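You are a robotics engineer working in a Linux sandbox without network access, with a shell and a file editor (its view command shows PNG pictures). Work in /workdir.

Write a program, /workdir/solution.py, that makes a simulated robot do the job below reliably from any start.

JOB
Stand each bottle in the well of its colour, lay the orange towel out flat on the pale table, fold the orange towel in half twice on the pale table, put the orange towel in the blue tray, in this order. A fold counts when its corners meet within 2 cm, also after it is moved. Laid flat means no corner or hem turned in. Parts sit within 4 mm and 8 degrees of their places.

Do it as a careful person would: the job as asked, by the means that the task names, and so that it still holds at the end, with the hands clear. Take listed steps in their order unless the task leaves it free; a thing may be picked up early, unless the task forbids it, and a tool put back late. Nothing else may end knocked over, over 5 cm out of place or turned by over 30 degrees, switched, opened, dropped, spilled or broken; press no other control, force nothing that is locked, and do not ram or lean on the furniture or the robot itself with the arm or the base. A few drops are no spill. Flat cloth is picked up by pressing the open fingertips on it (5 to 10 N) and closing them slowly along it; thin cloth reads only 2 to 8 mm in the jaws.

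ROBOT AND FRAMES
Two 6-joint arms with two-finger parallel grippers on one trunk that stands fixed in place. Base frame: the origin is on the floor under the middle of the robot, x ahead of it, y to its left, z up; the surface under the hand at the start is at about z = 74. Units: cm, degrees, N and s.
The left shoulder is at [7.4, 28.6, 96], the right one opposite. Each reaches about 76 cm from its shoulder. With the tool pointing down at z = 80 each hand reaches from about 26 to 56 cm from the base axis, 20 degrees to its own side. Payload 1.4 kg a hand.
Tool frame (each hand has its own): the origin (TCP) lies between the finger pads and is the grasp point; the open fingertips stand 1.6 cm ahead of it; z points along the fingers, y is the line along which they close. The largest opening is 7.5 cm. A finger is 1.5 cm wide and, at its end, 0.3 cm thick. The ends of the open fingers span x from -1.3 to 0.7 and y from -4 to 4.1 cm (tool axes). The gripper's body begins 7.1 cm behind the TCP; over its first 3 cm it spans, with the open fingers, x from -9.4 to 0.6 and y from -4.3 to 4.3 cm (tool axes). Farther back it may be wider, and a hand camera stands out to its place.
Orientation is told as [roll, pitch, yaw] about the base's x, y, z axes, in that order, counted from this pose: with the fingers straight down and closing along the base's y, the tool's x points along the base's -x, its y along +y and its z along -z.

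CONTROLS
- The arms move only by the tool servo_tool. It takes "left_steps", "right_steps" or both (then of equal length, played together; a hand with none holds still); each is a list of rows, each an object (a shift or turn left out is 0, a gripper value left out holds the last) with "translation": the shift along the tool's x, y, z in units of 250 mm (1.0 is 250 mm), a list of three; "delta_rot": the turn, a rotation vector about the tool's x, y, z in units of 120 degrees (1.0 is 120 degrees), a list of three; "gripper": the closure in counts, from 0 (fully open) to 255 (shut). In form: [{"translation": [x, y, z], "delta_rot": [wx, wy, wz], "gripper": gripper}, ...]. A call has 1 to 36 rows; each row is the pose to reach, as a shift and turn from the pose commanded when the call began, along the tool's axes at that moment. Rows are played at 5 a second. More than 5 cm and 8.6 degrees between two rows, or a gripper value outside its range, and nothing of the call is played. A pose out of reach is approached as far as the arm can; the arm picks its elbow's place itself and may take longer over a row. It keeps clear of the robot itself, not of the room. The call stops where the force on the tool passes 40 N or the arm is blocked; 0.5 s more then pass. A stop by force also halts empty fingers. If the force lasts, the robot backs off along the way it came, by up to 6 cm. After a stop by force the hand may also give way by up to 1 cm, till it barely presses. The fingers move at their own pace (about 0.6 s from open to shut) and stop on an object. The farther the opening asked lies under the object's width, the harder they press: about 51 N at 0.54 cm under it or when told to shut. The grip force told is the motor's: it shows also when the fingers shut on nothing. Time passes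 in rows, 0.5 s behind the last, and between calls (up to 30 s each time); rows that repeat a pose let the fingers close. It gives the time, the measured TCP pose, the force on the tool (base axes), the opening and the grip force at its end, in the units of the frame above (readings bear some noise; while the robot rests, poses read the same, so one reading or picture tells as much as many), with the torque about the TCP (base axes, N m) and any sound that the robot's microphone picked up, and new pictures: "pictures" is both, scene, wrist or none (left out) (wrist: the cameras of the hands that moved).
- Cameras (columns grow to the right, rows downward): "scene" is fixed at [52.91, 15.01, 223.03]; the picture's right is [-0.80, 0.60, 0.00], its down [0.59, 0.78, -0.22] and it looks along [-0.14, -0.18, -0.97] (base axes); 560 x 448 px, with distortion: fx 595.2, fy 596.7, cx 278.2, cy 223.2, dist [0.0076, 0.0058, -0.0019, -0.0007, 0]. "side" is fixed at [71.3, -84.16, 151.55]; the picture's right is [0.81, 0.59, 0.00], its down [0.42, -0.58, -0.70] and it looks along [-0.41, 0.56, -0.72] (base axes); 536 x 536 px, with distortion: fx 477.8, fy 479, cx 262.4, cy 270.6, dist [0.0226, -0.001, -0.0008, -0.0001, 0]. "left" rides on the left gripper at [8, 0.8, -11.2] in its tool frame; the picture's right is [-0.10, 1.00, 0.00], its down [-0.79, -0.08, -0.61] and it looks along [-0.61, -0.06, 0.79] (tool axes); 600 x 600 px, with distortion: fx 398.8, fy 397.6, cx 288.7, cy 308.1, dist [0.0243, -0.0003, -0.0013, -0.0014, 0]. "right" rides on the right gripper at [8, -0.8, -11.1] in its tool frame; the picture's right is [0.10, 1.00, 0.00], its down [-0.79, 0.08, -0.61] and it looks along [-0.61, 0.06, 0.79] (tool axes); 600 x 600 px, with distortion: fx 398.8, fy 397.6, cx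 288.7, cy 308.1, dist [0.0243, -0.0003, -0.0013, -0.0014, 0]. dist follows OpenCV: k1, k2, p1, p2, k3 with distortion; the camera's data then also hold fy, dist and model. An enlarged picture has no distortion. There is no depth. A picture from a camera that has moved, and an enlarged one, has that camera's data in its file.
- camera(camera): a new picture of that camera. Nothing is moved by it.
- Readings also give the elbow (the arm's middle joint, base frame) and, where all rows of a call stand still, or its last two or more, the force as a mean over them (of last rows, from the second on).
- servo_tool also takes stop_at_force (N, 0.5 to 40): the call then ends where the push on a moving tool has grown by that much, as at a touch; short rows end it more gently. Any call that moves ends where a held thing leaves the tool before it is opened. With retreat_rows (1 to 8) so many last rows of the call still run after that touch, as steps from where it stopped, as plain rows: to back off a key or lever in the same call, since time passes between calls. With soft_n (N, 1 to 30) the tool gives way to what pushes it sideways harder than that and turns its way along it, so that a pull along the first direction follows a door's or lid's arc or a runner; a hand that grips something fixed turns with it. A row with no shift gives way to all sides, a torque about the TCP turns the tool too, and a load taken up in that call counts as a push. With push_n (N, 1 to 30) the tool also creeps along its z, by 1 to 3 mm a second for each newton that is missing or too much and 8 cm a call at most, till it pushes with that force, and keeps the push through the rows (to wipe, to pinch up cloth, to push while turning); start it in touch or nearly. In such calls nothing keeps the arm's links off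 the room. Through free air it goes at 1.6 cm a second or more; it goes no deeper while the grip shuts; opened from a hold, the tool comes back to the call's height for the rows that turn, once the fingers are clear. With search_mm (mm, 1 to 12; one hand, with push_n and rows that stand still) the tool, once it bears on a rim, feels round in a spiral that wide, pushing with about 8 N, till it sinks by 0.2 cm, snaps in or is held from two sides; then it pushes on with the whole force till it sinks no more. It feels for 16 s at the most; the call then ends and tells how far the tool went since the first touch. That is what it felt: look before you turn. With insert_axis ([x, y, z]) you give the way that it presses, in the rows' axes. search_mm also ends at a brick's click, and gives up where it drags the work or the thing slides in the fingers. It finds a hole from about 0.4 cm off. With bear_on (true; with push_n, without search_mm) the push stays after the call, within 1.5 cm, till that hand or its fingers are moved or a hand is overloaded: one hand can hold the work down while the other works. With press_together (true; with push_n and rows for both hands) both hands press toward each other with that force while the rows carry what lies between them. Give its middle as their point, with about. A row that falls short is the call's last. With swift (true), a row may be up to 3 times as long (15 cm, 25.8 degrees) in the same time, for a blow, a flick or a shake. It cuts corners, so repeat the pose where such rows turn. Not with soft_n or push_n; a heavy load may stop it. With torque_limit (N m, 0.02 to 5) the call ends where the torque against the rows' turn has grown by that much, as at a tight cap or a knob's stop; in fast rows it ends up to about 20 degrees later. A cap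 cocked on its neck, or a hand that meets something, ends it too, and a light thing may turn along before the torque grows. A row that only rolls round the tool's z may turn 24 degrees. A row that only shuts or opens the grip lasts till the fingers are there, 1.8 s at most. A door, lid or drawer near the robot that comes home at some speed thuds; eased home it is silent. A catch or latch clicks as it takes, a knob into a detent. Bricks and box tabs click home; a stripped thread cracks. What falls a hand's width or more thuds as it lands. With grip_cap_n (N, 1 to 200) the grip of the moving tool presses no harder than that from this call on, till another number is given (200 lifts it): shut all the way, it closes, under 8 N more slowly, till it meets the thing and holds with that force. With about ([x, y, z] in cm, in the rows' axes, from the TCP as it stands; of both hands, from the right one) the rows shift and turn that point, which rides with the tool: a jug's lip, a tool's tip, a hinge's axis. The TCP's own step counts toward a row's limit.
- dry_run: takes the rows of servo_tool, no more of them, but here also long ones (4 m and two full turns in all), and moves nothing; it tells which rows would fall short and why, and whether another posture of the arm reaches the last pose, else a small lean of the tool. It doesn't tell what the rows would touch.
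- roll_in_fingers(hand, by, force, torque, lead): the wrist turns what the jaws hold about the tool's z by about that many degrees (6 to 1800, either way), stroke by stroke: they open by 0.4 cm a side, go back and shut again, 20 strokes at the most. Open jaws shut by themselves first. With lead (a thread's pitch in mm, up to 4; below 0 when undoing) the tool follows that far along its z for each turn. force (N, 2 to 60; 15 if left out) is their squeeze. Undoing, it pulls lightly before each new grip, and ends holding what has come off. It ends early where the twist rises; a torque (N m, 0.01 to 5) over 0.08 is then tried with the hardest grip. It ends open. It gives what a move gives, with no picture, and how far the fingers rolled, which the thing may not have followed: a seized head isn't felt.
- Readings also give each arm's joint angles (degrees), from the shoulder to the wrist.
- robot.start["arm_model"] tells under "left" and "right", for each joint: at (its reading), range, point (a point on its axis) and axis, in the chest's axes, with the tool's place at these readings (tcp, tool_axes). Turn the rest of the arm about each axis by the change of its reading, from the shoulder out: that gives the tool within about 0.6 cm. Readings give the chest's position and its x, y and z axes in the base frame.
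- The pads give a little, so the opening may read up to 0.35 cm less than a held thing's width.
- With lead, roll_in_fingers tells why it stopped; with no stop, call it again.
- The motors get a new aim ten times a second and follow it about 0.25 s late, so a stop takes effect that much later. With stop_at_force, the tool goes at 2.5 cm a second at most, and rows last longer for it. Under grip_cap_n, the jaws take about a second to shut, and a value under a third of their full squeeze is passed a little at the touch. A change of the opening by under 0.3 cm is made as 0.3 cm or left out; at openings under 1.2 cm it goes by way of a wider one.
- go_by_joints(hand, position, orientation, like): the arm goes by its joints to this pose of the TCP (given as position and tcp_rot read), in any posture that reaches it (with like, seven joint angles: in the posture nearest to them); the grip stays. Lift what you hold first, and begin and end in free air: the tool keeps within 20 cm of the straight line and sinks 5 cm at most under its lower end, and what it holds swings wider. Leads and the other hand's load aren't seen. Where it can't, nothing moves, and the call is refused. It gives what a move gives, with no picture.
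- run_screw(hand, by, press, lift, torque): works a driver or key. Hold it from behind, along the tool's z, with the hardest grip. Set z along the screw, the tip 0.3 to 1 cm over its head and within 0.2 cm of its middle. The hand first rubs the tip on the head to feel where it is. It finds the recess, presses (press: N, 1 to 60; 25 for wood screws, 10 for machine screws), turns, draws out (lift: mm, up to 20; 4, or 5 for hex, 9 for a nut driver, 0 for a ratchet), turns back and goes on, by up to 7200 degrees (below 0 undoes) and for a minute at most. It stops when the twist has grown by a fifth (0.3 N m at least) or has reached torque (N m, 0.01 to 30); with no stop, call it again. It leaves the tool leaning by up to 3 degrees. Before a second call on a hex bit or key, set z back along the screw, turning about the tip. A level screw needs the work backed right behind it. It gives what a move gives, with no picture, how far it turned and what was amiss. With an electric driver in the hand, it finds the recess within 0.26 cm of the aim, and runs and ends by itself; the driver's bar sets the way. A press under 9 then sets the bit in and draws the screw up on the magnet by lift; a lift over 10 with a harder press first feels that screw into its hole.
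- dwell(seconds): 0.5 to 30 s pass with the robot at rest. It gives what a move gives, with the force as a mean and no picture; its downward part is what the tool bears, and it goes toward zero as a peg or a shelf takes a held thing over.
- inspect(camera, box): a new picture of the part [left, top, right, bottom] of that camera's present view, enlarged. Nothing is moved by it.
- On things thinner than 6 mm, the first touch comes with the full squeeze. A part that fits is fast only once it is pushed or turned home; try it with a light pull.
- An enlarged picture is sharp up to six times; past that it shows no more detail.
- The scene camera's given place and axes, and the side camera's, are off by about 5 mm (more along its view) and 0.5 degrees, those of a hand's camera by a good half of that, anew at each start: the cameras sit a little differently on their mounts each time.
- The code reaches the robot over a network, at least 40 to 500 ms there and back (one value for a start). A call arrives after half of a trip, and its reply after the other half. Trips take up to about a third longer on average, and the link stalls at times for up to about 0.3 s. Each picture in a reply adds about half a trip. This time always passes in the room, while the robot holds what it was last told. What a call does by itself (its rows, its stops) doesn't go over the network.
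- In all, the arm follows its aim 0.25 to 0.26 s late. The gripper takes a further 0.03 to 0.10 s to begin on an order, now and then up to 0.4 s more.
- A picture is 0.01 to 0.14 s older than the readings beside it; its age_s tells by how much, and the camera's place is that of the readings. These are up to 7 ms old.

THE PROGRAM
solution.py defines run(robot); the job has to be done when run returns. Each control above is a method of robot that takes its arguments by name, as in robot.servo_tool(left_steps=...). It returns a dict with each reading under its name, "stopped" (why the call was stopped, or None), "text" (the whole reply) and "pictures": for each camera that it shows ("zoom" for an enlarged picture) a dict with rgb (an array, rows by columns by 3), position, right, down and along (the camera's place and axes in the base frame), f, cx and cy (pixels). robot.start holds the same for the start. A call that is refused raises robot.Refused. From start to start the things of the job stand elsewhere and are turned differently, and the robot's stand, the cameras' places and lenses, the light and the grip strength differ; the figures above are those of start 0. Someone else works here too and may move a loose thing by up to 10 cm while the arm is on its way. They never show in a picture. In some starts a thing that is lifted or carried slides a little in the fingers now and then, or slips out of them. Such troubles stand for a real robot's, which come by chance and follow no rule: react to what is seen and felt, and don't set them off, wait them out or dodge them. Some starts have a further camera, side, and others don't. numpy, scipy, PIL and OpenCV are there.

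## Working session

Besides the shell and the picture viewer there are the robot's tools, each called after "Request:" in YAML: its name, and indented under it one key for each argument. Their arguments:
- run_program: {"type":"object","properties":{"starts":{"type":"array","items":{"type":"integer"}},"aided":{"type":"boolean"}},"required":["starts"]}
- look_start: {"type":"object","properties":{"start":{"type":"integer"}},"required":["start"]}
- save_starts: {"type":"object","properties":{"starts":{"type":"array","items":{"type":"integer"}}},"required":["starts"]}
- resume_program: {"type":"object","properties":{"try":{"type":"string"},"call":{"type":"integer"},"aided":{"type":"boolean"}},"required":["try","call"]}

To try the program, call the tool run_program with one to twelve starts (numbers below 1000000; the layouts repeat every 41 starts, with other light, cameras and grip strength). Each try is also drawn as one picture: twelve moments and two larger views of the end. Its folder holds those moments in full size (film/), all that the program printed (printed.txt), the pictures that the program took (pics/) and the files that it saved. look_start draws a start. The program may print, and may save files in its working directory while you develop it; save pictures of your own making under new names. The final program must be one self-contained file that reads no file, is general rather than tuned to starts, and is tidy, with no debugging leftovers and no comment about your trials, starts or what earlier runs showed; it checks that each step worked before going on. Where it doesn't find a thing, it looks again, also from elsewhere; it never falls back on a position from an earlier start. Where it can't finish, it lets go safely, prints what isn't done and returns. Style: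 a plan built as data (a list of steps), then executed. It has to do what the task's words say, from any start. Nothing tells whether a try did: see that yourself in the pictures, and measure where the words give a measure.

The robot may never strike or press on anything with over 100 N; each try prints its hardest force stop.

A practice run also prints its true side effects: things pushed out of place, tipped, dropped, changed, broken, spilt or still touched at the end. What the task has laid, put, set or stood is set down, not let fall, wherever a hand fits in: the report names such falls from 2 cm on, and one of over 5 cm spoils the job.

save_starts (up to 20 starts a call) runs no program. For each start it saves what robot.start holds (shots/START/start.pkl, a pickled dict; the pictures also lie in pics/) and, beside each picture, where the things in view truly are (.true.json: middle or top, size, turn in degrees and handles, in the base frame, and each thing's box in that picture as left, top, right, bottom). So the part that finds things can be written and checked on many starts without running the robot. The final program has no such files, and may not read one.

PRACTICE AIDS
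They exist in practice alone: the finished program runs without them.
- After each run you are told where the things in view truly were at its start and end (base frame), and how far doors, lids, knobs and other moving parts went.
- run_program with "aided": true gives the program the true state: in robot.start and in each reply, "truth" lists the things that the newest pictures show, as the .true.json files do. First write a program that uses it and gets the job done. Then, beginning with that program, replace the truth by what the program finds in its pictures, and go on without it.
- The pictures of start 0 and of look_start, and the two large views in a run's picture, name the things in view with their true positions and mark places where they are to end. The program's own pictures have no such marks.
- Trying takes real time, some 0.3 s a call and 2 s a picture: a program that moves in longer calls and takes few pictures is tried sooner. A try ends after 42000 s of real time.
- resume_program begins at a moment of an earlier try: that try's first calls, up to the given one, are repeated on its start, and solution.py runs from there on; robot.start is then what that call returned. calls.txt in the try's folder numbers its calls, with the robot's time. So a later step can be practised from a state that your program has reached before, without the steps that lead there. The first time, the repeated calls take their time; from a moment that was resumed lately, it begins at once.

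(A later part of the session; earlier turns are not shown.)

```bash
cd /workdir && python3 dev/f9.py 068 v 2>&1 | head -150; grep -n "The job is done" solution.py
```

```text
068_start1  {'ease': 1, 'stretch': 0.3, 'bite': 2.0, 'high': 12, 'aside': -0.5}
    half  a12 1.4 b12 -2.4 | a34 1.0 b34(unfolded) -2.1
          [152 289s] [ 54.6 -20.8   0.9] raw [-0.4 -3.6  0.1] [-25.7  -6.4  -0.1] [-28.0  -5.5  -0.2]  STEP fold the towel in
          [154 291s] [ 56.0 -20.3   0.8] raw [-0.6 -4.0  0.2] [-27.2  -6.9   0.0] [-29.4  -6.0  -0.1] 
    eased a12 2.7 b12 -2.3 | a34 0.9 b34(unfolded) -2.2   moved [ 0.8  1.4  0.3] [ 0.9  0.1 -0.1] [ 1.1 -0.4 -0.1] [ 1.0 -0.5  0.0]
          [170 318s] [ 57.4 -23.4   0.7] raw [-2.3 -2.5  0.3] [-25.9  -3.5   4.2] [-26.2  -2.6   2.4] 
          [173 320s] [ 57.4 -23.4   0.7] raw [-2.3 -2.5  0.3] [-19.6  -3.0   9.6] [-20.4  -2.1   7.9] 
          [178 325s] [ 57.9 -23.3   0.7] raw [-2.3 -2.5  0.4] [-5.0 -2.6  4.5] [-5.5 -1.8  2.6] 
    [184 337s] [ 2.5 -2.2  0.0] [ 2.7 -0.7  0.4] [ 1.6 -1.2  1.9]  12 3.3 34 1.2 23 1.5 14 1.9 |2.8 1.4 sides [ 22.4  14.6  22.4  13.3] 
          [191 350s] [ 58.0 -23.4   0.7] raw [-2.2 -2.7  0.1] [-0.7 -2.8  0.5] [-1.2 -1.8  2.1]  STEP put the towel in 
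          [197 360s] [ 48.6 -29.4   0.3] raw [ 1.6 -3.0  0.5] [ 2.5 -1.3  0.2] [ 1.5 -0.9  1.4] 
          [199 362s] [ 49.1 -33.7   0.3] raw [ 1.6 -1.7  1.1] [ 2.6 -0.5  0.6] [ 1.5 -0.6  2.2] 
          [201 364s] [ 51.3 -43.3   0.7] raw [ 0.8 -3.1  0.5] [ 2.3 -1.1  0.2] [ 1.6 -2.0  1.6] 
          [203 368s] [ 50.8 -43.0   0.7] raw [ 1.6 -2.6  0.5] [ 2.6 -0.3  0.6] [ 2.2 -1.7  2.0] 
    [208 384s] [ 1.5 -2.7  0.5] [ 2.6 -0.4  0.6] [ 2.1 -1.8  1.9]  12 3.1 34 1.5 23 2.5 14 2.8 |2.6 1.1 sides [ 14.7  20.6  15.8  21.8] 
068_start10  {'ease': 1, 'stretch': 0.9, 'bite': 2.0, 'high': 12, 'aside': -3.5}
068_start11  {'ease': 2, 'stretch': 0.9, 'bite': 2.0, 'high': 15, 'aside': -0.5}
    half  a12 0.2 b12 0.6 | a34 0.3 b34(unfolded) -0.6
          [145 258s] [ 55.6 -27.6   0.3] raw [ 0.3 -0.3  1.0] [-24.4  -0.9   0.5] [-28.0   0.4   0.6]  STEP fold the towel in
    eased a12 0.3 b12 0.4 | a34 1.3 b34(unfolded) -3.5   moved [-0.6 -0.4  0.0] [-0.8 -0.5  0.0] [ 3.8 -1.6 -0.4] [ 0.9 -0.6  0.2]
          [161 284s] [ 55.7 -27.4   0.3] raw [ 0.4 -0.3  1.0] [-24.7  -0.2   2.1] [-24.4   1.6   4.3] 
    [167 292s] [ 0.3  0.4  1.0] [  1.0 -24.0   0.7] [ -1.5 -28.7   0.7]  12 0.5 34 5.3 23 24.4 14 28.7 |24.0 29.1 sides [ 19.6  29.1  23.0  29.1]  TROUBLE a layer of the
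068_start12  {'ease': 3, 'stretch': 1.4, 'bite': 2.0, 'high': 15, 'aside': -0.5}
068_start13  {'ease': 1, 'stretch': 0.9, 'bite': 2.0, 'high': 12, 'aside': -0.5}
    half  a12 0.2 b12 0.4 | a34 1.2 b34(unfolded) -0.4
    eased a12 0.0 b12 0.3 | a34 1.2 b34(unfolded) -0.6   moved [ 0.7 -0.7  0.0] [ 0.6 -0.5  0.1] [ 1.4 -0.8  0.0] [ 1.2 -0.8  0.0]
    half  a12 0.0 b12 0.3 | a34 1.2 b34(unfolded) -0.6
    eased a12 0.3 b12 0.2 | a34 1.2 b34(unfolded) -0.6   moved [ 0.3 -0.5  0.0] [ 0.2 -0.8 -0.1] [ 0.6 -0.4  0.0] [ 0.6 -0.4  0.0]
    half  a12 0.3 b12 0.2 | a34 1.2 b34(unfolded) -0.6
    eased a12 0.9 b12 -0.3 | a34 1.2 b34(unfolded) -0.6   moved [ 0.6 -0.1  0.0] [ 0.1 -0.7  0.0] [ 0.1 -0.1  0.0] [ 0.1 -0.1  0.0]
    half  a12 0.9 b12 -0.3 | a34 1.2 b34(unfolded) -0.6
    eased a12 1.0 b12 -0.9 | a34 1.1 b34(unfolded) -0.6   moved [ 0.7 -0.7  0.0] [ 0.1 -0.8  0.1] [ 0.7 -0.4  0.0] [ 0.7 -0.5  0.0]
068_start2  {'ease': 1, 'stretch': 1.4, 'bite': 2.0, 'high': 15, 'aside': -0.5}
    half  a12 0.3 b12 0.0 | a34 -0.7 b34(unfolded) -0.2
    eased a12 0.7 b12 -0.4 | a34 -0.7 b34(unfolded) 0.0   moved [ 0.8 -0.4  0.0] [ 0.4 -0.8 -0.2] [ 1.2 -0.8  0.0] [ 1.4 -0.8  0.0]
    half  a12 0.7 b12 -0.4 | a34 -0.7 b34(unfolded) 0.0
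          [166 272s] [ 54.9 -25.0   0.8] raw [-1.3 -0.5  0.2] [-25.7  -0.7   0.3] [-25.9  -1.3  -0.1]  STEP fold the towel in
          [168 273s] [ 55.9 -24.7   0.8] raw [-1.5 -0.6  0.1] [-26.7  -1.0   0.3] [-26.9  -1.6  -0.1] 
    eased a12 1.7 b12 -0.6 | a34 -0.6 b34(unfolded) -0.2   moved [ 0.5  1.1  0.1] [ 0.3  0.1  0.1] [ 0.4 -0.3  0.0] [ 0.2 -0.2  0.0]
          [184 296s] [ 57.9 -25.9   0.7] raw [-0.5 -1.6  0.3] [-24.4   0.7   3.9] [-24.2   0.1   3.5] 
          [187 298s] [ 57.9 -25.9   0.7] raw [-0.4 -1.6  0.3] [-19.3   0.0   8.6] [-19.0  -0.6   8.2] 
          [192 302s] [ 58.9 -26.0   0.6] raw [-0.4 -1.6  0.4] [-5.6 -0.9  3.8] [-5.4 -1.4  3.4] 
    [198 312s] [ 1.6 -0.3  0.5] [ 1.3  0.9  2.1] [ 1.7 -1.3  2.0]  12 1.6 34 2.2 23 1.2 14 2.1 |1.5 1.0 sides [ 23.0  15.2  22.4  14.3] 
          [205 322s] [ 59.1 -26.3   0.4] raw [-0.3 -1.6  0.5] [ 0.7 -1.2  2.3] [-1.4 -1.6  1.9]  STEP put the towel in 
          [209 330s] [ 52.0 -35.4   0.3] raw [ 1.0 -0.6  0.4] [ 1.9  0.8  0.7] [-0.2 -0.2  2.1] 
          [211 332s] [ 51.5 -38.6   0.3] raw [ 1.1  0.2  0.3] [ 1.3  1.4  0.2] [ 0.4  0.5  3.1] 
          [213 334s] [ 49.2 -49.9   0.7] raw [ 0.8  0.6  0.3] [ 1.6  1.6  1.0] [-0.7  0.3  1.9] 
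          [215 337s] [ 49.5 -50.1   0.8] raw [ 0.7  0.6  0.6] [ 1.0  1.4  2.0] [-1.2  0.4  1.8] 
    [219 340s] [ 0.7  0.8  0.6] [ 0.8  1.7  1.7] [-1.1  0.3  1.7]  12 1.1 34 2.4 23 0.9 14 1.1 |1.9 1.9 sides [ 13.2  14.7  13.2  15.2] 
068_start3  {'ease': 2, 'stretch': 1.4, 'bite': 2.0, 'high': 12, 'aside': -0.5}
    half  a12 0.5 b12 0.6 | a34 -0.7 b34(unfolded) 0.7
          [141 266s] [ 53.4 -30.1   0.4] raw [ 0.4 -0.5  0.6] [-24.4  -0.6   0.4] [-23.7  -1.1   0.4]  STEP fold the towel in
    eased a12 0.5 b12 0.4 | a34 -0.5 b34(unfolded) 0.7   moved [-0.2 -0.4  0.0] [-0.4 -0.4  0.0] [ 3.2 -3.0  0.0] [ 3.2 -2.8  0.0]
          [157 292s] [ 54.2 -29.9   0.4] raw [ 0.4 -0.4  0.6] [-25.9   1.1   2.5] [-25.3  -0.4   3.2] 
    eased a12 0.4 b12 0.4 | a34 -0.7 b34(unfolded) 0.4   moved [ 0.0 -0.3  0.0] [-0.2 -0.2  0.0] [ 2.0 -2.3 -0.3] [ 1.7 -2.3  0.1]
068_start4  {'ease': 3, 'stretch': 0.9, 'bite': 2.0, 'high': 12, 'aside': -0.5}
    half  a12 -1.2 b12 -0.1 | a34 0.6 b34(unfolded) -0.6
          [187 344s] [ 56.2 -24.2   0.3] raw [-1.6  0.6  1.6] [-25.4  -1.6   0.4] [-27.7  -0.6   0.3]  STEP fold the towel in
    eased a12 -0.6 b12 -1.7 | a34 1.2 b34(unfolded) -2.7   moved [ 0.0 -0.2  0.0] [-1.6 -0.8  0.0] [ 3.3 -1.7 -0.1] [ 1.2 -1.1  0.4]
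          [205 370s] [ 56.8 -23.9   0.3] raw [-1.6  0.7  1.6] [-25.4  -1.6   4.4] [-25.6  -0.2   2.7] 
          [208 372s] [ 56.8 -23.9   0.3] raw [-1.6  0.7  1.6] [-19.1  -1.7   9.9] [-19.8  -0.3   8.2] 
          [213 376s] [ 56.9 -23.9   0.3] raw [-1.7  0.6  1.7] [-4.4 -2.3  4.5] [-5.2 -1.0  2.9] 
    [219 387s] [-0.4 -1.4  1.2] [ 2.2 -2.5  0.2] [ 1.3 -1.8  1.9]  12 1.5 34 1.2 23 2.9 14 2.2 |3.4 1.7 sides [ 22.3  14.2  22.3  13.5] 
          [226 398s] [ 56.8 -24.2   0.3] raw [-1.4  0.6  1.2] [-2.7 -2.2  0.3] [-2.0 -1.3  1.8]  STEP put the towel in 
          [230 407s] [ 54.6 -37.0   0.3] raw [-0.8 -0.4  0.6] [ 0.5 -3.4  0.2] [ 0.1 -2.5  1.2] 
          [232 409s] [ 53.7 -42.0   0.3] raw [-0.6 -0.2  1.4] [ 1.2 -2.6  1.6] [ 0.7 -1.9  2.7] 
          [234 411s] [ 51.6 -51.0   0.7] raw [-0.5  0.2  0.7] [ 0.8 -2.4  0.4] [ 0.3 -2.2  1.4] 
          [236 414s] [ 52.2 -49.8   0.7] raw [-0.7 -0.1  1.3] [ 1.2 -1.8  0.4] [ 0.5 -2.4  1.3] 
    [241 429s] [-0.5 -0.3  1.3] [ 1.8 -1.3  0.4] [ 1.4 -2.1  1.2]  12 0.6 34 0.9 23 2.5 14 2.5 |2.2 2.6 sides [ 13.9  20.9  13.3  24.0] 
068_start5  {'ease': 3, 'stretch': 1.4, 'bite': 2.0, 'high': 12, 'aside': -3.5}
    half  a12 -0.4 b12 -0.5 | a34 0.7 b34(unfolded) -0.5
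          [195 405s] [ 56.8 -27.3   0.3] raw [-0.5  0.4  1.8] [-23.8  -4.6   1.5] [-24.4  -4.0   0.0]  STEP fold the towel in
    eased a12 -0.3 b12 -0.5 | a34 0.5 b34(unfolded) -0.6   moved [ 0.6  0.1  0.0] [ 0.6  0.0 -0.1] [ 4.1 -1.8 -0.2] [ 4.0 -2.0  0.0]
          [213 436s] [ 58.2 -26.4   0.3] raw [-0.5  0.4  1.8] [-24.9  -4.9   4.4] [-27.3  -4.5   0.0] 
    eased a12 -0.4 b12 -0.5 | a34 0.7 b34(unfolded) -0.1   moved [ 0.7  0.2  0.0] [ 0.7  0.2 -0.1] [ 2.4 -1.5 -0.4] [ 2.8 -1.5  0.0]
068_start6  {'ease': 2, 'stretch': 0.3, 'bite': 2.0, 'high': 12, 'aside': -3.5}
    half  a12 0.6 b12 -0.1 | a34 0.3 b34(unfolded) -0.1
          [154 266s] [ 56.1 -20.1   0.3] raw [ 0.0 -0.5  0.8] [-24.5   0.0   0.5] [-24.7   0.2   0.0]  STEP fold the towel in
    eased a12 0.6 b12 0.0 | a34 0.3 b34(unfolded) -0.3   moved [-0.6 -0.5  0.0] [-0.5 -0.5  0.0] [ 3.3 -2.1  0.0] [ 3.1 -2.1  0.0]
          [170 289s] [ 56.7 -19.9   0.3] raw [ 0.0 -0.5  0.8] [-24.5  -0.1   4.1] [-26.2   1.2   1.4] 
    eased a12 0.5 b12 0.0 | a34 1.0 b34(unfolded) 0.0   moved [-0.6 -0.5  0.0] [-0.5 -0.4  0.0] [ 2.4 -2.0  0.8] [ 2.5 -1.3  0.0]
068_start7  {'ease': 3, 'stretch': 0.3, 'bite': 2.0, 'high': 15, 'aside': -0.5}
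    half  a12 -0.5 b12 1.2 | a34 0.9 b34(unfolded) -1.5
          [140 276s] [ 54.2 -23.4   0.6] raw [-0.1 -0.5  0.6] [-24.2  -2.6   0.1] [-27.9  -1.6  -0.3]  STEP fold the towel in
    eased a12 0.5 b12 0.0 | a34 1.3 b34(unfolded) -3.7   moved [ 0.0 -0.7 -0.1] [-1.2 -1.7  0.2] [ 3.0 -1.1 -0.1] [ 0.8 -0.7  0.0]
          [158 305s] [ 54.6 -23.2   0.5] raw [ 0.2 -0.5  0.6] [-24.5  -2.1   3.9] [-24.6  -0.2   2.4] 
          [161 308s] [ 54.6 -23.2   0.5] raw [ 0.2 -0.5  0.6] [-19.5  -1.2   9.4] [-19.4   0.7   7.6] 
          [166 313s] [ 54.9 -23.1   0.6] raw [ 0.2 -0.5  0.6] [-4.6 -1.4  4.0] [-5.4  0.4  2.5] 
    [172 325s] [ 0.4  0.2  0.6] [ 1.7 -2.0  1.0] [-0.2 -1.6  2.5]  12 0.4 34 1.9 23 2.5 14 1.6 |2.6 1.9 sides [ 21.6  14.5  22.1  13.4] 
          [178 336s] [ 55.0 -23.2   0.5] raw [ 0.2 -0.4  0.6] [-2.1 -1.9  1.0] [-1.7  0.0  2.4]  STEP put the towel in 
          [182 346s] [ 46.6 -31.8   0.3] raw [ 0.6  0.3  0.4] [ 1.5 -1.7  1.1] [ 0.8  0.8  2.8] 
          [184 348s] [ 46.0 -34.2   0.4] raw [ 0.3  0.7 -0.1] [ 2.2  0.2  2.6] [ 2.0 -0.2  4.4] 
          [186 350s] [ 47.4 -45.9   0.7] raw [ 0.3  2.1  0.0] [ 1.1 -0.7  0.9] [ 1.1  0.3  2.6] 
          [188 354s] [ 48.8 -45.2   0.7] raw [ 0.0  2.1  0.2] [ 1.1 -1.1  1.3] [ 0.5 -1.4  2.2] 
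    [193 360s] [-0.1  2.1  0.1] [ 1.1 -1.1  1.2] [ 0.7 -1.4  2.2]  12 2.1 34 0.6 23 3.4 14 1.5 |1.6 3.6 sides [ 11.0  15.3  16.5  19.4] 
068_start9  {'ease': 2, 'stretch': 0.3, 'bite': 2.0, 'high': 12, 'aside': -3.5}
    half  a12 0.5 b12 -0.6 | a34 1.3 b34(unfolded) 0.0
          [172 349s] [ 55.8 -29.8   0.3] raw [-0.6 -0.5  2.1] [-25.0  -2.6   0.9] [-25.3  -1.3   0.0]  STEP fold the towel in
    eased a12 0.5 b12 -0.7 | a34 1.2 b34(unfolded) -0.3   moved [-0.4 -0.6  0.0] [-0.5 -0.6  0.0] [ 3.4 -2.3  0.1] [ 3.1 -2.4  0.0]
          [189 379s] [ 56.2 -29.5   0.3] raw [-0.7 -0.5  2.1] [-24.6  -1.8   3.7] [-24.9   0.0   1.4] 
    eased a12 0.5 b12 -0.7 | a34 0.6 b34(unfolded) 0.1   moved [-0.3 -0.4  0.0] [-0.4 -0.4  0.0] [ 2.2 -1.6  0.4] [ 2.3 -2.3  0.0]
2581:    print("Not done: " + "; ".join(step.name for step in undone) if undone else "The job is done.")
```

```bash
cd /workdir && cat src/p8_towel.py
```

```text
# ---------------------------------------------------------------- laying the towel flat

WORK_AREA = Grid((17, -62), (70, 16), 4)
HIGH_REACH = 73.8


def survey_tray(rig, room):
    for _ in range(3):
        view = rig.look(TABLE.corners())
        with contextlib.suppress(Trouble):
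            room.tray = find_tray(view, behind_arms(rig, view.table_points()))
            break
    return view


def survey_towel(rig, room, height=LAYER):
    """With the arms out of the way, find the tray and the towel's outline."""
    raise_hands(rig, room.obstacles())
    clear_view(rig, WORK_AREA.points(), room.obstacles())
    hidden = partial(behind_arms, rig)
    rough = find_towel(survey_tray(rig, room), hidden).points[::8]
    room.towel = find_towel(rig.look(np.vstack([rough + way for way in circle(3, count=8)])),
                            hidden, height)
    dbg_towel(room)  #dbg


def plan_lane(obstacles):
    """The room beside the flat towel where it fits best, and the frame of its near edge there."""
    x, y, facing = combinations((23, 25, 27), np.arange(-24, 3, 0.5), range(-16, 17, 4))
    x += abs(facing) / 5
    hems = at_height(combinations(np.linspace(-3, 48, 35), TOWEL_WIDTH * np.r_[-0.5, 0.5]).T, 0)
    points = at_height(np.c_[x, y], BOARD_Z)[:, None] + hems @ turn_by(-facing[:, None] * UP)
    gap = np.min([box_distance(box, at_height(points, box.pose.p[2])).min(1) for box in obstacles], 0)
    best = np.argmin(np.maximum(6 - gap, 0) ** 2 + 99 * (gap < -0.4) + ((x - 23) / 2) ** 2
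                     + ((y + 5) / 8) ** 2 + (facing / 8) ** 2)
    return gap[best], frame([x[best], y[best], TABLE_Z], facing[best])


def push_tray(rig, room, by):
    """Push the tray's outer wall: from within to move it aside, and from without to bring it back."""
    before, obstacles = room.tray.p, room.obstacles(but=["tray"])
    wall = -TRAY_SIZE[1] / 2 + 0.2 + 0.9 * np.sign(by)
    tips = placed(room.tray, [[0, wall + 2 * np.sign(by), 2], [0, wall - by, 2]])
    yaw, lean = combinations(bearing(room.tray.R[:, 1]) - np.r_[0, 180], range(-24, 25, 8))[..., None]
    ways = tip_pose(tips, attitude(yaw + [0, 0], lean))
    cost = (lean[:, 0] / 10) ** 2 + awkwardness(rig, "right", ways, obstacles, 7.0).max(1)
    cost += awkwardness(rig, "right", aloft(chosen(ways, np.s_[:, 0])), obstacles, 7.0)
    dbg("push tray", by, cost.min(), yaw[cost.argmin()], lean[cost.argmin()])  #dbg
    if np.isinf(cost.min()):
        raise Trouble("the tray's wall is out of reach")
    start, end = (chosen(ways, (cost.argmin(), k)) for k in (0, 1))
    hover(rig, {"right": start}, room.obstacles(), 7.0)
    rig.go("right", start, stop_at_force=12)
    room.tray_shift += by
    rig.move({"right": [end, shifted(end, unit(start.p - end.p))]}, speed=5)
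    rig.move({"right": [shifted(rig.arms["right"].aim, 4 * UP)]})
    survey_towel(rig, room)
    dbg("tray moved", (before - room.tray.p) @ room.tray.R)  #dbg
    room.tray_shift += np.clip((before - room.tray.p) @ room.tray.R[:, 1] / by - 1, -1, 0.3) * by


def spare_room(room, by=0.0):
    """The room beside the flat towel if the tray is moved aside by so much."""
    tray = slab(shifted(room.tray, -by * room.tray.R[:, 1]), TRAY_SIZE, 0.5)
    return plan_lane(room.obstacles(but=["tray"]) + [tray])[0]


def make_room(rig, room):
    """Move the tray aside as far as the towel needs, over bare table only."""
    need = next((by for by in (3, 4.5, 6, 7.5, 9) if spare_room(room, by) > 4.3), 10)
    beyond = TRAY_SIZE[1] / 2 + np.arange(3.0, need + 2)
    rows = placed(room.tray, at_height(combinations(-beyond, range(-17, 18))[::-1].T, 0))
    clear_view(rig, rows, room.obstacles())
    view = rig.look(rows)
    taken = (sample(wooden(view), view.pixel(rows)) < 0.5) & view.shows(rows, 2) & ~behind_arms(rig, rows)
    blocked = beyond[taken.reshape(len(beyond), -1).mean(1) > 0.15] - TRAY_SIZE[1] / 2
    dbg("make room", need, taken.reshape(len(beyond), -1).mean(1))  #dbg
    by = np.min(blocked - 1.5, initial=need)
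    if by < 1:
        raise Trouble("there is no bare table beside the tray")
    push_tray(rig, room, by)


def confirm_towel(rig, room, hand, point):
    """Make sure, by the camera of a hovering hand, that the towel still lies as it did at this point."""
    view, loop = rig.hand_view(hand), room.towel.points
    inward = unit(np.cross(UP, np.roll(loop, -8, 0) - np.roll(loop, 8, 0)))
    near = norm((loop - point)[:, :2]) < 9
    bare = wooden(view) & (tint(view)[..., 0] < 0.24)
    cloth = coloured(view, "orange") & (view.rgb[..., 0] > 110)
    for depth, wrong in ((2.5, bare), (-2.5, cloth)):
        probes = np.array([at_height(loop + depth * inward, z)[near] for z in (TABLE_Z, point[2])])
        seen = view.shows(probes).all(0)
        dbg("confirm", hand, depth, seen.sum(), np.sum(sample(wrong, view.pixel(probes)).min(0) > 0.5))  #dbg
        if np.sum(sample(wrong, view.pixel(probes)).min(0) > 0.5) > 0.3 * seen.sum() + 3:
            raise Trouble("the towel is not where it was")


def take_corners(rig, room, corners, pinches, then, freedom):
    """Pinch up two corners of the towel; gives the hands' poses, and the points that they pinned."""
    cost, poses = plan_pinches(rig, pinches, room.obstacles(), freedom, then, play=3.3 * freedom)
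    dbg("take corners", cost, {h: (yaw_of(p.R).round(), p.R[:, 2]) for h, p in poses.items()})  #dbg
    if np.isinf(cost):
        raise Trouble("the towel's corners are out of reach")
    hover(rig, poses, room.obstacles(), pinches["left"].opening)
    for hand, corner in zip(HANDS, corners):
        confirm_towel(rig, room, hand, at_height(corner, pinches[hand].anchor[2] + 0.8))
    pinned = pinch_cloth(rig, pinches, poses)
    dbg_hold(rig)  #dbg
    return poses, pinned


def corner_pairs(outline):
    """Pairs of a left and a right corner, the likeliest ends of a near, short edge first."""
    pairs = []
    for left, right in itertools.permutations(find_corners(outline), 2):
        line, apart = edge_between(left.point, right.point), norm(left.point - right.point)
        facing = abs(bearing(line.R[:, 0]))
        if facing < 100 and 9 < apart < 36:
            cloth = local(line, outline.points)[:, 0]
            doubt = (np.sqrt(min(left.flaw, 16)) + np.sqrt(min(right.flaw, 16))
                     + max(facing - 30, 0) / 10 + line.p[0] / 4 + min(-cloth.min(), cloth.max()) / 3
                     + abs(apart - TOWEL_WIDTH) / (4 if apart < TOWEL_WIDTH else 2))
            pairs.append((doubt, left, right))
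    return [pair[1:] for pair in sorted(pairs, key=lambda pair: pair[0])]


def open_edge(outline):
    """The left and right end of a short edge that lies open toward the robot, if there is one."""
    if area_within(outline.points) < 0.5 * TOWEL_LENGTH * TOWEL_WIDTH:
        return None
    for left, right in corner_pairs(outline):
        facing = bearing(left.point - right.point) - 90
        if (abs(norm(left.point - right.point) - TOWEL_WIDTH + 0.8) < 1.8 and abs(facing) < 45
                and all(corner.flaw < 6 and abs(wrapped(bearing(corner.inward) - facing + 45 * side)) < 20
                        for corner, side in ((left, 1), (right, -1)))):
            return left.point, right.point
    return None


def tip_pinches(outline, tip, depth):
    """Pinches at a tip of the towel, and beside it in case it lies against something."""
    for steps in (0, 10, -10, 20, -20):
        loop = np.roll(outline.points, -norm(outline.points - tip).argmin() - steps, 0)
        inward = unit(np.cross(UP, loop[10] - loop[-10]))
        yield Pinch(loop[0] + depth * inward + 1.4 * UP, bearing(inward), 6.2, 8.0 if depth < 6.2 else 3.0)


def take_tip(rig, room, lane, hands, tips, depth=4.3):
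    """Pinch up the first of these tips that is in reach; gives the hand and its yaw to the cloth."""
    for tip, hand in itertools.product(tips, hands):
        later = Pose(placed(lane, [15, 12 * HANDS[hand], 10]), lane.R @ turn("z", -18 * HANDS[hand]))
        for pinch in tip_pinches(room.towel, tip, depth + 0.5 * (room.misses % 3)):
            then = {hand: joined(later, inverted(frame(pinch.anchor, pinch.inward)))}
            # Only one way round leaves the wrist the turn that it needs to hang the towel up.
            cost, poses = plan_pinches(rig, {hand: pinch}, room.obstacles(), 12, then, [90 * HANDS[hand]])
            dbg("tip", hand, pinch.anchor, round(pinch.inward), cost)  #dbg
            if np.isfinite(cost):
                hover(rig, poses, room.obstacles(), pinch.opening)
                room.misses += 1
                pinch_cloth(rig, {hand: pinch}, poses)
                room.misses = 0
                return hand, yaw_to_cloth(pinch, poses[hand])
    raise Trouble("no tip of the towel is in reach")


def tips_near(outline, spot, spread):
    """The outline's tips, those first that are likeliest the corner which is looked for at a spot."""
    return [corner.point for corner in sorted(find_corners(outline), key=lambda corner: (
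        norm(corner.point - spot) / spread + np.sqrt(min(corner.flaw, 25))))]


# The yaw of a hand to cloth that it caught from below, and that so leaves it on its camera's side.
CAUGHT = 180
HANG_HEIGHT = 67.0


def hang(rig, room, lane, hand, yaw):
    """Let the towel hang from one hand alone, high over the lane."""
    other = opposite(hand)
    if rig.arms[other].opening < 3:
        rig.set_jaws([other], FULL_OPENING, rest=2)
    raise_hands(rig, room.obstacles(), [other])
    make_way(rig, other, room.obstacles() + [hanging_room(rig, hand)])
    over = partial(station, {hand: yaw}, Pose(lane.p * [1, 0.55, 1], lane.R), 15)
    halfway = (rig.arms[hand].tip[2] - TABLE_Z + HANG_HEIGHT) / 2
    carry(rig, [over(halfway, 0, -110, 60, 45), over(HANG_HEIGHT, 0, -180, 40, 90)], room.obstacles(), speed=18)


def hanging_room(rig, hand):
    return Box(frame(rig.arms[hand].tip - 28 * UP, 0), 16 * UP, 9.0)


def level_poses(rig, hand, point, obstacles, places, lean, roll, dislike):
    """Nearly level poses that face a point from these places (back, down).

    dislike gives the cost of the bearing that they face.
    """
    yaw, more, twist = combinations(range(-140, 141, 10), (-20, -13, -6, 0, 6), (-30, -15, 0, 15, 30))
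    R = attitude(yaw, lean + more) @ turn_by(np.outer(roll + twist, UP))
    poses = [Pose(point - back * heading(yaw) - down * UP, R) for back, down in places]
    motion = norm(inverse(hand, poses[0]) - inverse(hand, rig.arms[hand].aim))
    cost = dislike(yaw) + (more / 12) ** 2 + (twist / 25) ** 2 + (motion / 150) ** 2 + sum(
        awkwardness(rig, hand, pose, obstacles + [PLATE_BERTH, ball(shoulder(hand), 8.5)], FULL_OPENING)
        for pose in poses)
    k = cost.argmin(); dbg("level pose", hand, point, yaw[k], lean + more[k], roll + twist[k], cost[k])  #dbg
    if np.isinf(cost.min()):
        raise Trouble("the hanging towel's end is out of reach")
    return [chosen(pose, cost.argmin()) for pose in poses]


def find_lowest(rig, room, hand):
    """The lowest point of the hanging towel, as a hand's camera sees it from two sides at its level."""
    top, obstacles = rig.arms[opposite(hand)].tip, room.obstacles()
    lowest, sights, barred = top - 49 * UP, [], []

    def tried_already(yaw):
        return sum((np.maximum(45 - abs(wrapped(yaw - bearing(way))), 0) / 12) ** 2
                   for way in barred + [ray for _, ray in sights[-1:]])

    for _ in range(6):
        pose, = level_poses(rig, hand, lowest, obstacles, [(15, -4)], 72, 0, tried_already)
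        try:
            approach(rig, {hand: pose}, obstacles + [hanging_room(rig, opposite(hand))],
                     opening=FULL_OPENING, rest=1)
        except Trouble:
            dbg("BARRED", sys.exc_info()[1])  #dbg
            barred.append(pose.R[:, 2])
            continue
        sight = sight_lowest(rig.hand_view(hand))
        if not sight:
            lowest = top + 0.75 * (lowest - top)
        elif abs(sight[1][2]) > 0.22:
            lowest = lowest + 0.7 * (crossing([sight], lowest)[0] - lowest)
        else:
            sights = sights[-1:] + [sight]
            lowest, miss = crossing(sights, lowest)
            dbg("lowest", lowest - top, miss, sight[1]); dbg("     ", *_true_towel())  #dbg
            if sights[0][1] @ sight[1] < 0.95 and miss < 1.3 and norm((lowest - top)[:2]) < 16:
                return lowest
        lowest = top + np.clip(lowest - top, [-10, -10, -55], [10, 10, -22])
    raise Trouble("the hanging towel's end cannot be made out")


def catch_lowest(rig, room, hand):
    """Take the lowest point of the hanging towel, which is always a corner.

    The hand comes with its camera up, so that its slanting fingers reach no cloth higher up.
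    """
    top, obstacles = rig.arms[opposite(hand)].tip, room.obstacles()
    for attempt in range(3):
        goal = find_lowest(rig, room, hand) + (1.9 + 0.7 * attempt) * UP
        start, *way = level_poses(rig, hand, goal, obstacles, [(9, 2.5), (-0.3, 2.5), (-0.3, 0)], 80, 180,
                                  lambda yaw: heading(yaw) @ (goal - top) / 4)
        approach(rig, {hand: start}, obstacles + [hanging_room(rig, opposite(hand))])
        rig.go(hand, *way, speed=14)
        if PICS: rig.hand_view(hand)  #dbg
        rig.set_jaws([hand], 0.0)
        for _ in range(3):
            rig.call("dwell", seconds=0.8)
            if rig.arms[hand].opening < 1:
                break
        if PICS: rig.hand_view(hand); dbg("caught", hand_span(rig), rig.arms[hand].opening, *_true_towel())  #dbg
        if hand in holding(rig):
            return
        rig.go(hand, start, opening=FULL_OPENING)
    raise Trouble(f"the {hand} hand missed the hanging towel's end")


def tip_over(rig, room, lane, yaws, high):
    """Turn the towel that hangs from the high hand end over end, with the other hand at its foot."""
    length = 0.92 * hand_span(rig)
    span = max(0.54 * length, 19)
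    top, drop = HANG_HEIGHT - 5, np.sqrt(max(length ** 2 - span ** 2, 0))
    first, last = (station(yaws, shifted(lane, HANDS[hand] * (6 - span / 2) * lane.R[:, 1]), 15,
                           paired(hand, top, top - drop), span, paired(hand, -140, -60), 60,
                           paired(hand, 70, 30)) for hand in (high, opposite(high)))
    level = station(yaws, lane, 13, top - drop / 2, max(length, span), -90, 60, 30)
    if PICS: carry(rig, [first, level], room.obstacles(), speed=18); dbg_side(rig, 32)  #dbg
    if PICS: return carry(rig, [last], room.obstacles(), speed=18)  #dbg
    carry(rig, [first, level, last], room.obstacles(), speed=18)


# Speed, rest and places (ahead, height) that lay a hanging towel away from the robot. Its free end
# has to touch down slowly and at a flat angle, or the hem gets tucked under.
LAYING_AWAY = [(12, 4, [(1.5, 45.5)]), (6, 0, [(3, 44.5), (18, 37.5)]), (15, 0, [(26, 28), (33, 17), (37, 5)])]


def take_next_tip(rig, room, lane, hands, spot):
    """Let the first of these hands go, and pinch up the tip of the towel that lies near a spot."""
< truncated lines 291-417 >
...ig, room, lane, edge)
        lay_out = draw_out if room.laid is shake_out else shake_out
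    else:
        unfolding, room.laid = room.laid == "folded", None
        yaws, span = take_short_edge(rig, room, lane, unfolding)
        lay_out = shake_out
    room.laid, room.tries["edge"] = lay_out, 0
    lay_out(rig, room, lane, yaws, span)
    dbg("LAID", lay_out.__name__)  #dbg
    survey_towel(rig, room)


def lies_flat(room):
    sharp = [corner for corner in find_corners(room.towel) if corner.flaw < 8]
    return len(sharp) == 4 and has_size(room, WHOLE_WIDTH, WHOLE_LENGTH, 1.2)


# ---------------------------------------------------------------- folding and putting away

WHOLE_LENGTH, WHOLE_WIDTH = (43.5, 46.2), (27.8, 31.6)
HALF_LENGTH, HALF_WIDTH = (20.0, 23.8), (11.5, 16.5)

# Speed, rest and places (ahead, height, lean) that lay the towel down when it hangs by its middle.
# The hands lean so far that the bend under them makes up for the bend at the table.
LAYING_BACK = [(12, 4, [(39, 23, (85, 80))]), (6, 0, [(37, 21.8, (85, 80)), (24, 15.3, (85, 80))]),
               (12, 0, [(16, 7, 40), (10, 2, 25)])]
TUNE = dict(ease=1, stretch=0.3, bite=2.0, high=12, aside=-0.5)


def plan_slide(rig, obstacles, now, goal, spots):
    """The cost and the hands' ways for sliding the towel by two spots on it."""
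    twist = wrapped(bearing(goal.R[:, 0]) - bearing(now.R[:, 0]))
    yaw, lean, later = combinations(range(-180, 180, 15), *[range(-30, 31, 15)] * 2)[..., None]
    shares = np.linspace(0, 1, 7)
    frames = Pose(now.p + np.minimum(2 * shares[:, None], 1) * (goal.p - now.p),
                  turn("z", shares * twist) @ now.R)
    R = attitude(yaw + shares * twist, lean + shares * (later - lean))
    ways = {hand: tip_pose(frames.p + frames.R @ at_height(spot, 2 * LAYER), R)
            for hand, spot in zip(HANDS, spots)}
    return best_pair(ways, {
        hand: (np.hypot(lean, later)[:, 0] / 30) ** 2
        + awkwardness(rig, hand, way, obstacles, 6.0).max(1)
        + awkwardness(rig, hand, aloft(chosen(way, np.s_[:, 0])), obstacles, 6.0)
        for hand, way in ways.items()})


def slide_towel(rig, room, now, twists, places, holds):
    """Press open fingers on the towel and slide it, with the first of these choices that will do."""
    obstacles = room.obstacles()
    lane = plan_lane(obstacles)[1]
    for twist, ahead, spots in itertools.product(twists, places, holds):
        goal = Pose(placed(lane, [ahead, 0, 0]), lane.R @ turn("z", twist))
        cost, ways = plan_slide(rig, obstacles, now, goal, spots)
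        dbg("slide", spots, twist, cost, {h: (yaw_of(w.R)[[0, -1]], w.R[[0, -1], 2, 0]) for h, w in ways.items()})  #dbg
        if np.isfinite(cost):
            break
    else:
        raise Trouble("the towel cannot be slid from where it lies")
    hover(rig, {hand: chosen(way, 0) for hand, way in ways.items()}, obstacles, 6.0)
    rig.travel({hand: [chosen(way, 0)] for hand, way in ways.items()}, speed=8, loaded=True)
    rig.travel({hand: [chosen(way, k) for k in (0, 0, 0, *range(len(way.p)))]
                for hand, way in ways.items()}, speed=5, push_n=2)
    rig.move({hand: [shifted(arm.aim, 2.5 * UP)] for hand, arm in rig.arms.items()})


def turn_towel(rig, room):
    """Slide the halved towel round, so that its hems lie to the right."""
    sheet = fit_sheet(room.towel)
    facing = bearing(sheet.pose.R[:, 0]) - 90 * (sheet.sides[0] < sheet.sides[1])
    slide_towel(rig, room, frame(sheet.pose.p, facing), (-92, -80), (18.5, 15.5),
                [((-7.5, aside), (7.5, -aside)) for aside in (10.5, 7.5)])
    survey_towel(rig, room, 2 * LAYER)


def plan_middle(rig, room, lane):
    """The cost, the ends of the line where the crease is to be, and the pinches and poses there."""
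    corners, (ahead, height, lean) = fit_sheet(room.towel).corners, LAYING_BACK[-1][2][-1]
    # The far hem hung free, and so lies straightest.
    sides = corners[:2] - corners[[3, 2]]
    ends = corners[[3, 2]] + np.maximum(norm(sides) / 2, 22.6)[:, None] * unit(sides)
    line, aside = edge_between(*ends), norm(ends[0] - ends[1]) / 2 - 2
    pinches = {hand: Pinch(placed(line, [2.5, side * aside, LAYER]), bearing(line.R[:, 0]), 5.0, 0, 0)
               for hand, side in HANDS.items()}
    goal = Pose(placed(lane, [ahead, 0, height]), lane.R @ turn("y", -lean))
    cost, poses = plan_pinches(rig, pinches, room.obstacles(), 0.5,
                               dict.fromkeys(HANDS, joined(goal, inverted(line))))
    dbg("plan middle", cost, line.p, {h: (yaw_of(p.R).round(), p.R[:, 2]) for h, p in poses.items()})  #dbg
    return cost, ends, pinches, poses


def take_middle(rig, room, lane):
    """Pinch up both ends of the towel's middle line; gives the hands' yaws and that line."""
    if plan_middle(rig, room, lane)[0] > 16:
        slide_towel(rig, room, fit_sheet(room.towel).pose, [0], [16],
                    [((-back, 9.5), (-back, -9.5)) for back in (13.5, 9)])
        survey_towel(rig, room)
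    cost, ends, pinches, poses = plan_middle(rig, room, lane)
    if np.isinf(cost):
        raise Trouble("the towel's middle is out of reach")
    hover(rig, poses, room.obstacles(), pinches["left"].opening)
    for hand, point in zip(HANDS, ends):
        confirm_towel(rig, room, hand, point + 1.4 * UP)
        descend(rig, hand, shifted(poses[hand], UP), 0.15)
    pinned = pinch_cloth(rig, pinches, {hand: shifted(arm.aim, -UP) for hand, arm in rig.arms.items()}, True)
    dbg("pinned", {h: local(edge_between(*ends), p) for h, p in pinned.items()}, [a.opening for a in rig.arms.values()]); dbg_hold(rig, True)  #dbg
    return {hand: yaw_to_cloth(pinches[hand], poses[hand]) for hand in HANDS}, edge_between(*ends)


def halve_towel(rig, room):
    """Lift the towel by its middle till the halves hang together, and draw them back to the robot."""
    obstacles = room.obstacles()
    lane = plan_lane(obstacles)[1]
    yaws, line = take_middle(rig, room, lane)
    over, span, room.laid = partial(station, yaws), hand_span(rig) + 0.4, "folded"
    stations = [over(line, 0, 12, span, 0, 25), over(line, 0, 23.5, span, 0, 25, 20)]
    for speed, rest, places in LAYING_BACK:
        stations += [over(lane, ahead, height, span, 0, 30, lean) for ahead, height, lean in places]
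        carry(rig, stations, obstacles, 9, speed=speed, rest=rest)
        dbg_side(rig, 18)  #dbg
        stations = []
    let_go(rig, dict.fromkeys(HANDS, -lane.R[:, 0]), obstacles)
    survey_towel(rig, room, 2 * LAYER)


def take_layers(rig, room, corners):
    """Pinch up both layers at the halved towel's near corners; gives the poses and the pinned points."""
    near, pinches, then = edge_between(*corners[:2]), {}, {}
    for hand, corner, inset, pitch in zip(HANDS, corners, (-2.8, 2.5), (20, 0)):
        anchor = corner + near.R @ [4.6, inset, 2 * LAYER]
        pinches[hand] = Pinch(anchor, bearing(near.R[:, 0]), 6.7, 6.5)
        end = Pose(anchor + near.R @ [20.5, 0, 2], near.R @ turn("y", -pitch))
        then[hand] = joined(end, inverted(Pose(anchor, near.R)))
    poses, pinned = take_corners(rig, room, corners, pinches, then, 1.5)
    dbg("layers", [a.opening for a in rig.arms.values()], [(pinned[h] - c) @ near.R for h, c in zip(HANDS, corners)])  #dbg
    if min(arm.opening for arm in rig.arms.values()) < 0.42:
        raise Trouble("a layer of the towel was left behind")
    return poses, pinned


def ease_top_layer(rig, room, corners):
    hand, obstacles, kind = "right", room.obstacles(), TUNE["ease"]
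    far = edge_between(*corners[[3, 2]])
    if kind == 1:
        pinch, pull = Pinch(corners[2] + far.R @ [-4.6, 4.6, 2 * LAYER], bearing(far.R[:, 0]) + 135, 4.2, 0), 1.6
    else:
        pinch, pull = Pinch(corners[1:3].mean(0) + far.R @ [2.1, 2.0, 2 * LAYER], bearing(far.R[:, 0]), 4.2, 0), 0
    cost, poses = plan_pinches(rig, {hand: pinch}, obstacles, 3)
    dbg("ease", cost, yaw_of(poses[hand].R), poses[hand].R[:, 2])  #dbg
    if np.isinf(cost):
        raise Trouble("the towel's hem is out of reach")
    hover(rig, poses, obstacles, pinch.opening)
    confirm_towel(rig, room, hand, pinch.anchor + 0.8 * UP)
    descend(rig, hand, shifted(poses[hand], UP), 0.15)
    pinch_cloth(rig, {hand: pinch}, {hand: shifted(rig.arms[hand].aim, -UP)}, lift=1.2)
    dbg("eased", rig.arms[hand].opening, rig.arms[hand].tip); dbg_hold(rig, True)  #dbg
    aim = rig.arms[hand].aim
    if pull:
        rig.go(hand, shifted(aim, pull * far.R[:, 0]), speed=3)
        dbg("pulled", rig.arms[hand].tip); dbg_hold(rig)  #dbg
    if kind == 3:
        rig.go(hand, shifted(aim, -1.5 * UP), speed=5, loaded=True)
        widths = np.arange(1.2, 2.9, 0.4)
        rig.move({hand: [shifted(aim, -1.5 * UP - (w - 0.5) / 2 * far.R[:, 0]) for w in widths]}, opening=widths, loaded=True)
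        rig.go(hand, shifted(rig.arms[hand].aim, 3 * UP), speed=8)
        if PICS: rig.hand_view(hand)  #dbg
    else:
        let_go(rig, {hand: -heading(pinch.inward)}, obstacles)
    towel = room.towel
    survey_towel(rig, room, 2 * LAYER)
    if kind > 1:
        room.towel = towel


def quarter_towel(rig, room):
    """Lay the halved towel's near edge on its far one.

    The hands turn about the line between them only, or the edge would go slack and ruck up.
    """
    ease_top_layer(rig, room, fit_sheet(room.towel).corners)
    sheet, obstacles = fit_sheet(room.towel), room.obstacles()
    near, width = edge_between(*sheet.corners[:2]), max(sheet.sides[0], sheet.sides[2] - 0.5)
    poses, pinned = take_layers(rig, room, sheet.corners)
    held, span = edge_between(*pinned.values()), norm(pinned["left"] - pinned["right"]) + TUNE["stretch"]

    def arc(line, *places):
        return [({hand: Pose(placed(line, [ahead, side * span / 2, height]), line.R @ held.R.T @ poses[hand].R)
                  for hand, side in HANDS.items()}, 5) for ahead, height in places]

    carry(rig, arc(held, (2, 6), (6, 8.5)), obstacles, 0.03, speed=12)
    view = rig.look(placed(near, rectangle(30, 34) + [24, 0, 0]))
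    far = find_far_edge(find_towel(view, partial(behind_arms, rig), 2 * LAYER), near, sheet.sides[2] + 0.3)
    dbg("far edge", local(edge_between(*sheet.corners[[3, 2]]), far.p), bearing(far.R[:, 0]) - bearing(sheet.corners[3] - sheet.corners[2]) + 90)  #dbg
    dbg_side(rig, 18)  #dbg
    end = edge_between(*(
        placed(far, (pinned[hand] - corner) @ near.R * [-1, 1, 0] + [-short, side * width / 2 - 0.35, 0])
        for (hand, side), corner, short in zip(HANDS.items(), sheet.corners, (0.3, 0.6))))
    carry(rig, arc(end, (-10, 10.5), (-5, 8.5), (-2, 4.5)), obstacles, 0.03, speed=10)
    carry(rig, arc(end, (0, 0.8 + 4 * LAYER)), obstacles, 0.03, speed=5)
    dbg_hold(rig, True)  #dbg
    let_go(rig, dict.fromkeys(HANDS, far.R[:, 0]), obstacles, (2.2, 3.3))
    room.packet_facing = 0.0
    survey_towel(rig, room, 4 * LAYER)


def has_size(room, across, ahead, ragged=2.4):
    """Whether the towel is a neat rectangle whose sides are within these bounds."""
    sheet = fit_sheet(room.towel)
    least, most = np.transpose(2 * [across, ahead])
    return sheet.ragged < ragged and np.all((least < sheet.sides) & (sheet.sides < most))


def is_turned(room):
    return has_size(room, HALF_LENGTH, WHOLE_WIDTH)


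def is_halved(room):
    return has_size(room, WHOLE_WIDTH, HALF_LENGTH) or is_turned(room)


def is_quartered(room, ragged=2.4):
    return has_size(room, HALF_LENGTH, HALF_WIDTH, ragged) or has_size(room, HALF_WIDTH, HALF_LENGTH, ragged)


def is_stowed(room):
    inside = np.all(abs(local(room.tray, room.towel.points))[:, :2] < TRAY_SIZE[:2] / 2)
    return inside and is_quartered(room, 4)


def tray_walls(tray):
    length, width, height = TRAY_SIZE
    return [slab(shifted(tray, tray.R @ [x * length / 2, y * width / 2, 0]),
                 np.array([abs(y) * length, abs(x) * width, height]) + 0.2)
            for x, y in ((1, 0), (-1, 0), (0, 1), (0, -1))]


def take_spine(rig, room, spine):
    """Nip the folded towel's second crease like a book's spine; gives the hand's yaw to it.

    A deeper bite would take in more of the upper half than of the lower, and drag it askew.
    """
    hand, obstacles, widths = "right", room.obstacles(), np.r_[np.arange(6.5, 1.2, -0.5), 0]
    pinch = Pinch(placed(spine, [TUNE["bite"], TUNE["aside"], 5.8]), bearing(spine.R[:, 0]), widths[0], 56.0)
    later = Pose(spine.p + [0, -15, 5], turn("yz", [pinch.tilt, 60]))
    cost, poses = plan_pinches(rig, {hand: pinch}, obstacles, 4, {hand: joined(later, inverted(spine))})
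    dbg("spine", cost, yaw_of(poses[hand].R), poses[hand].R[:, 2])  #dbg
    if np.isinf(cost):
        raise Trouble("the folded towel is out of reach")
    hover(rig, poses, obstacles, pinch.opening)
    confirm_towel(rig, room, hand, spine.p + 3.5 * UP)
    descend(rig, hand, poses[hand], 0.2)
    aim = rig.arms[hand].aim
    rig.move({hand: [closed_to(pinch, aim, max(width, 1)) for width in widths]}, opening=widths)
    check_hold(rig, [hand])
    dbg_hold(rig)  #dbg
    return yaw_to_cloth(pinch, aim)


def put_in_tray(rig, room):
    """Tow the folded towel over the tray's rim by its spine: hanging free would fan out its corners."""
    corners = fit_sheet(room.towel).corners
    spine = max((edge_between(corners[k - 1], corners[k]) for k in range(4)),
                key=lambda edge: edge.R[:, 0] @ heading(room.packet_facing))
    yaw = take_spine(rig, room, spine)
    middle = Pose(placed(spine, [7.3, 0, 0]), spine.R)

    def towed(line, ahead, height, tilt):
        R = line.R @ attitude(yaw, 0, -np.sign(yaw) * tilt)
        return {"right": Pose(placed(line, [ahead - 5.8, TUNE["aside"], height]), R)}, 12

    for _ in range(3):
        tray = room.tray
        goal = frame(tray.p, 90 + 0.65 * bearing(tray.R[:, 0]))
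        way, twist = placed(goal, [25, 0, 0]) - middle.p, turn_vector(goal.R @ middle.R.T)
        # The towel is pulled as early in its turn as can be, and pushed as late.
        frames = [Pose(middle.p + np.minimum(share * way, share ** 2 * way),
                       turn_by(share * twist) @ middle.R) for share in np.linspace(0, 1, 5)]
        room.packet_facing, middle = 60, frames[-1]
        carry(rig, [towed(line, 0, 2.6, 20) for line in frames], room.obstacles(), speed=5)
        survey_tray(rig, room)
        if norm(room.tray.p - tray.p) < 2:
            break
    obstacles, room.packet_facing = room.obstacles(but=["tray"]) + tray_walls(room.tray), 90
    high = TUNE["high"]
    carry(rig, [towed(goal, 21.3, high, 10)], obstacles, speed=7); dbg_side(rig, 18)  #dbg
    carry(rig, [towed(goal, 15, high + 0.5, 6)], obstacles, speed=7); dbg_side(rig, 18)  #dbg
    carry(rig, [towed(goal, 7.5, high, 6)], obstacles, speed=7)
    dbg_side(rig, 18)  #dbg
    carry(rig, [towed(goal, *place) for place in ((4, 0.6 * high, 6), (0, 2.6, 10))], obstacles, speed=7)
    dbg_side(rig, 18)  #dbg
    rig.set_jaws(["right"], [1.5, 2.5, 3.5, 4.5])
    survey_towel(rig, room, 4 * LAYER)
```

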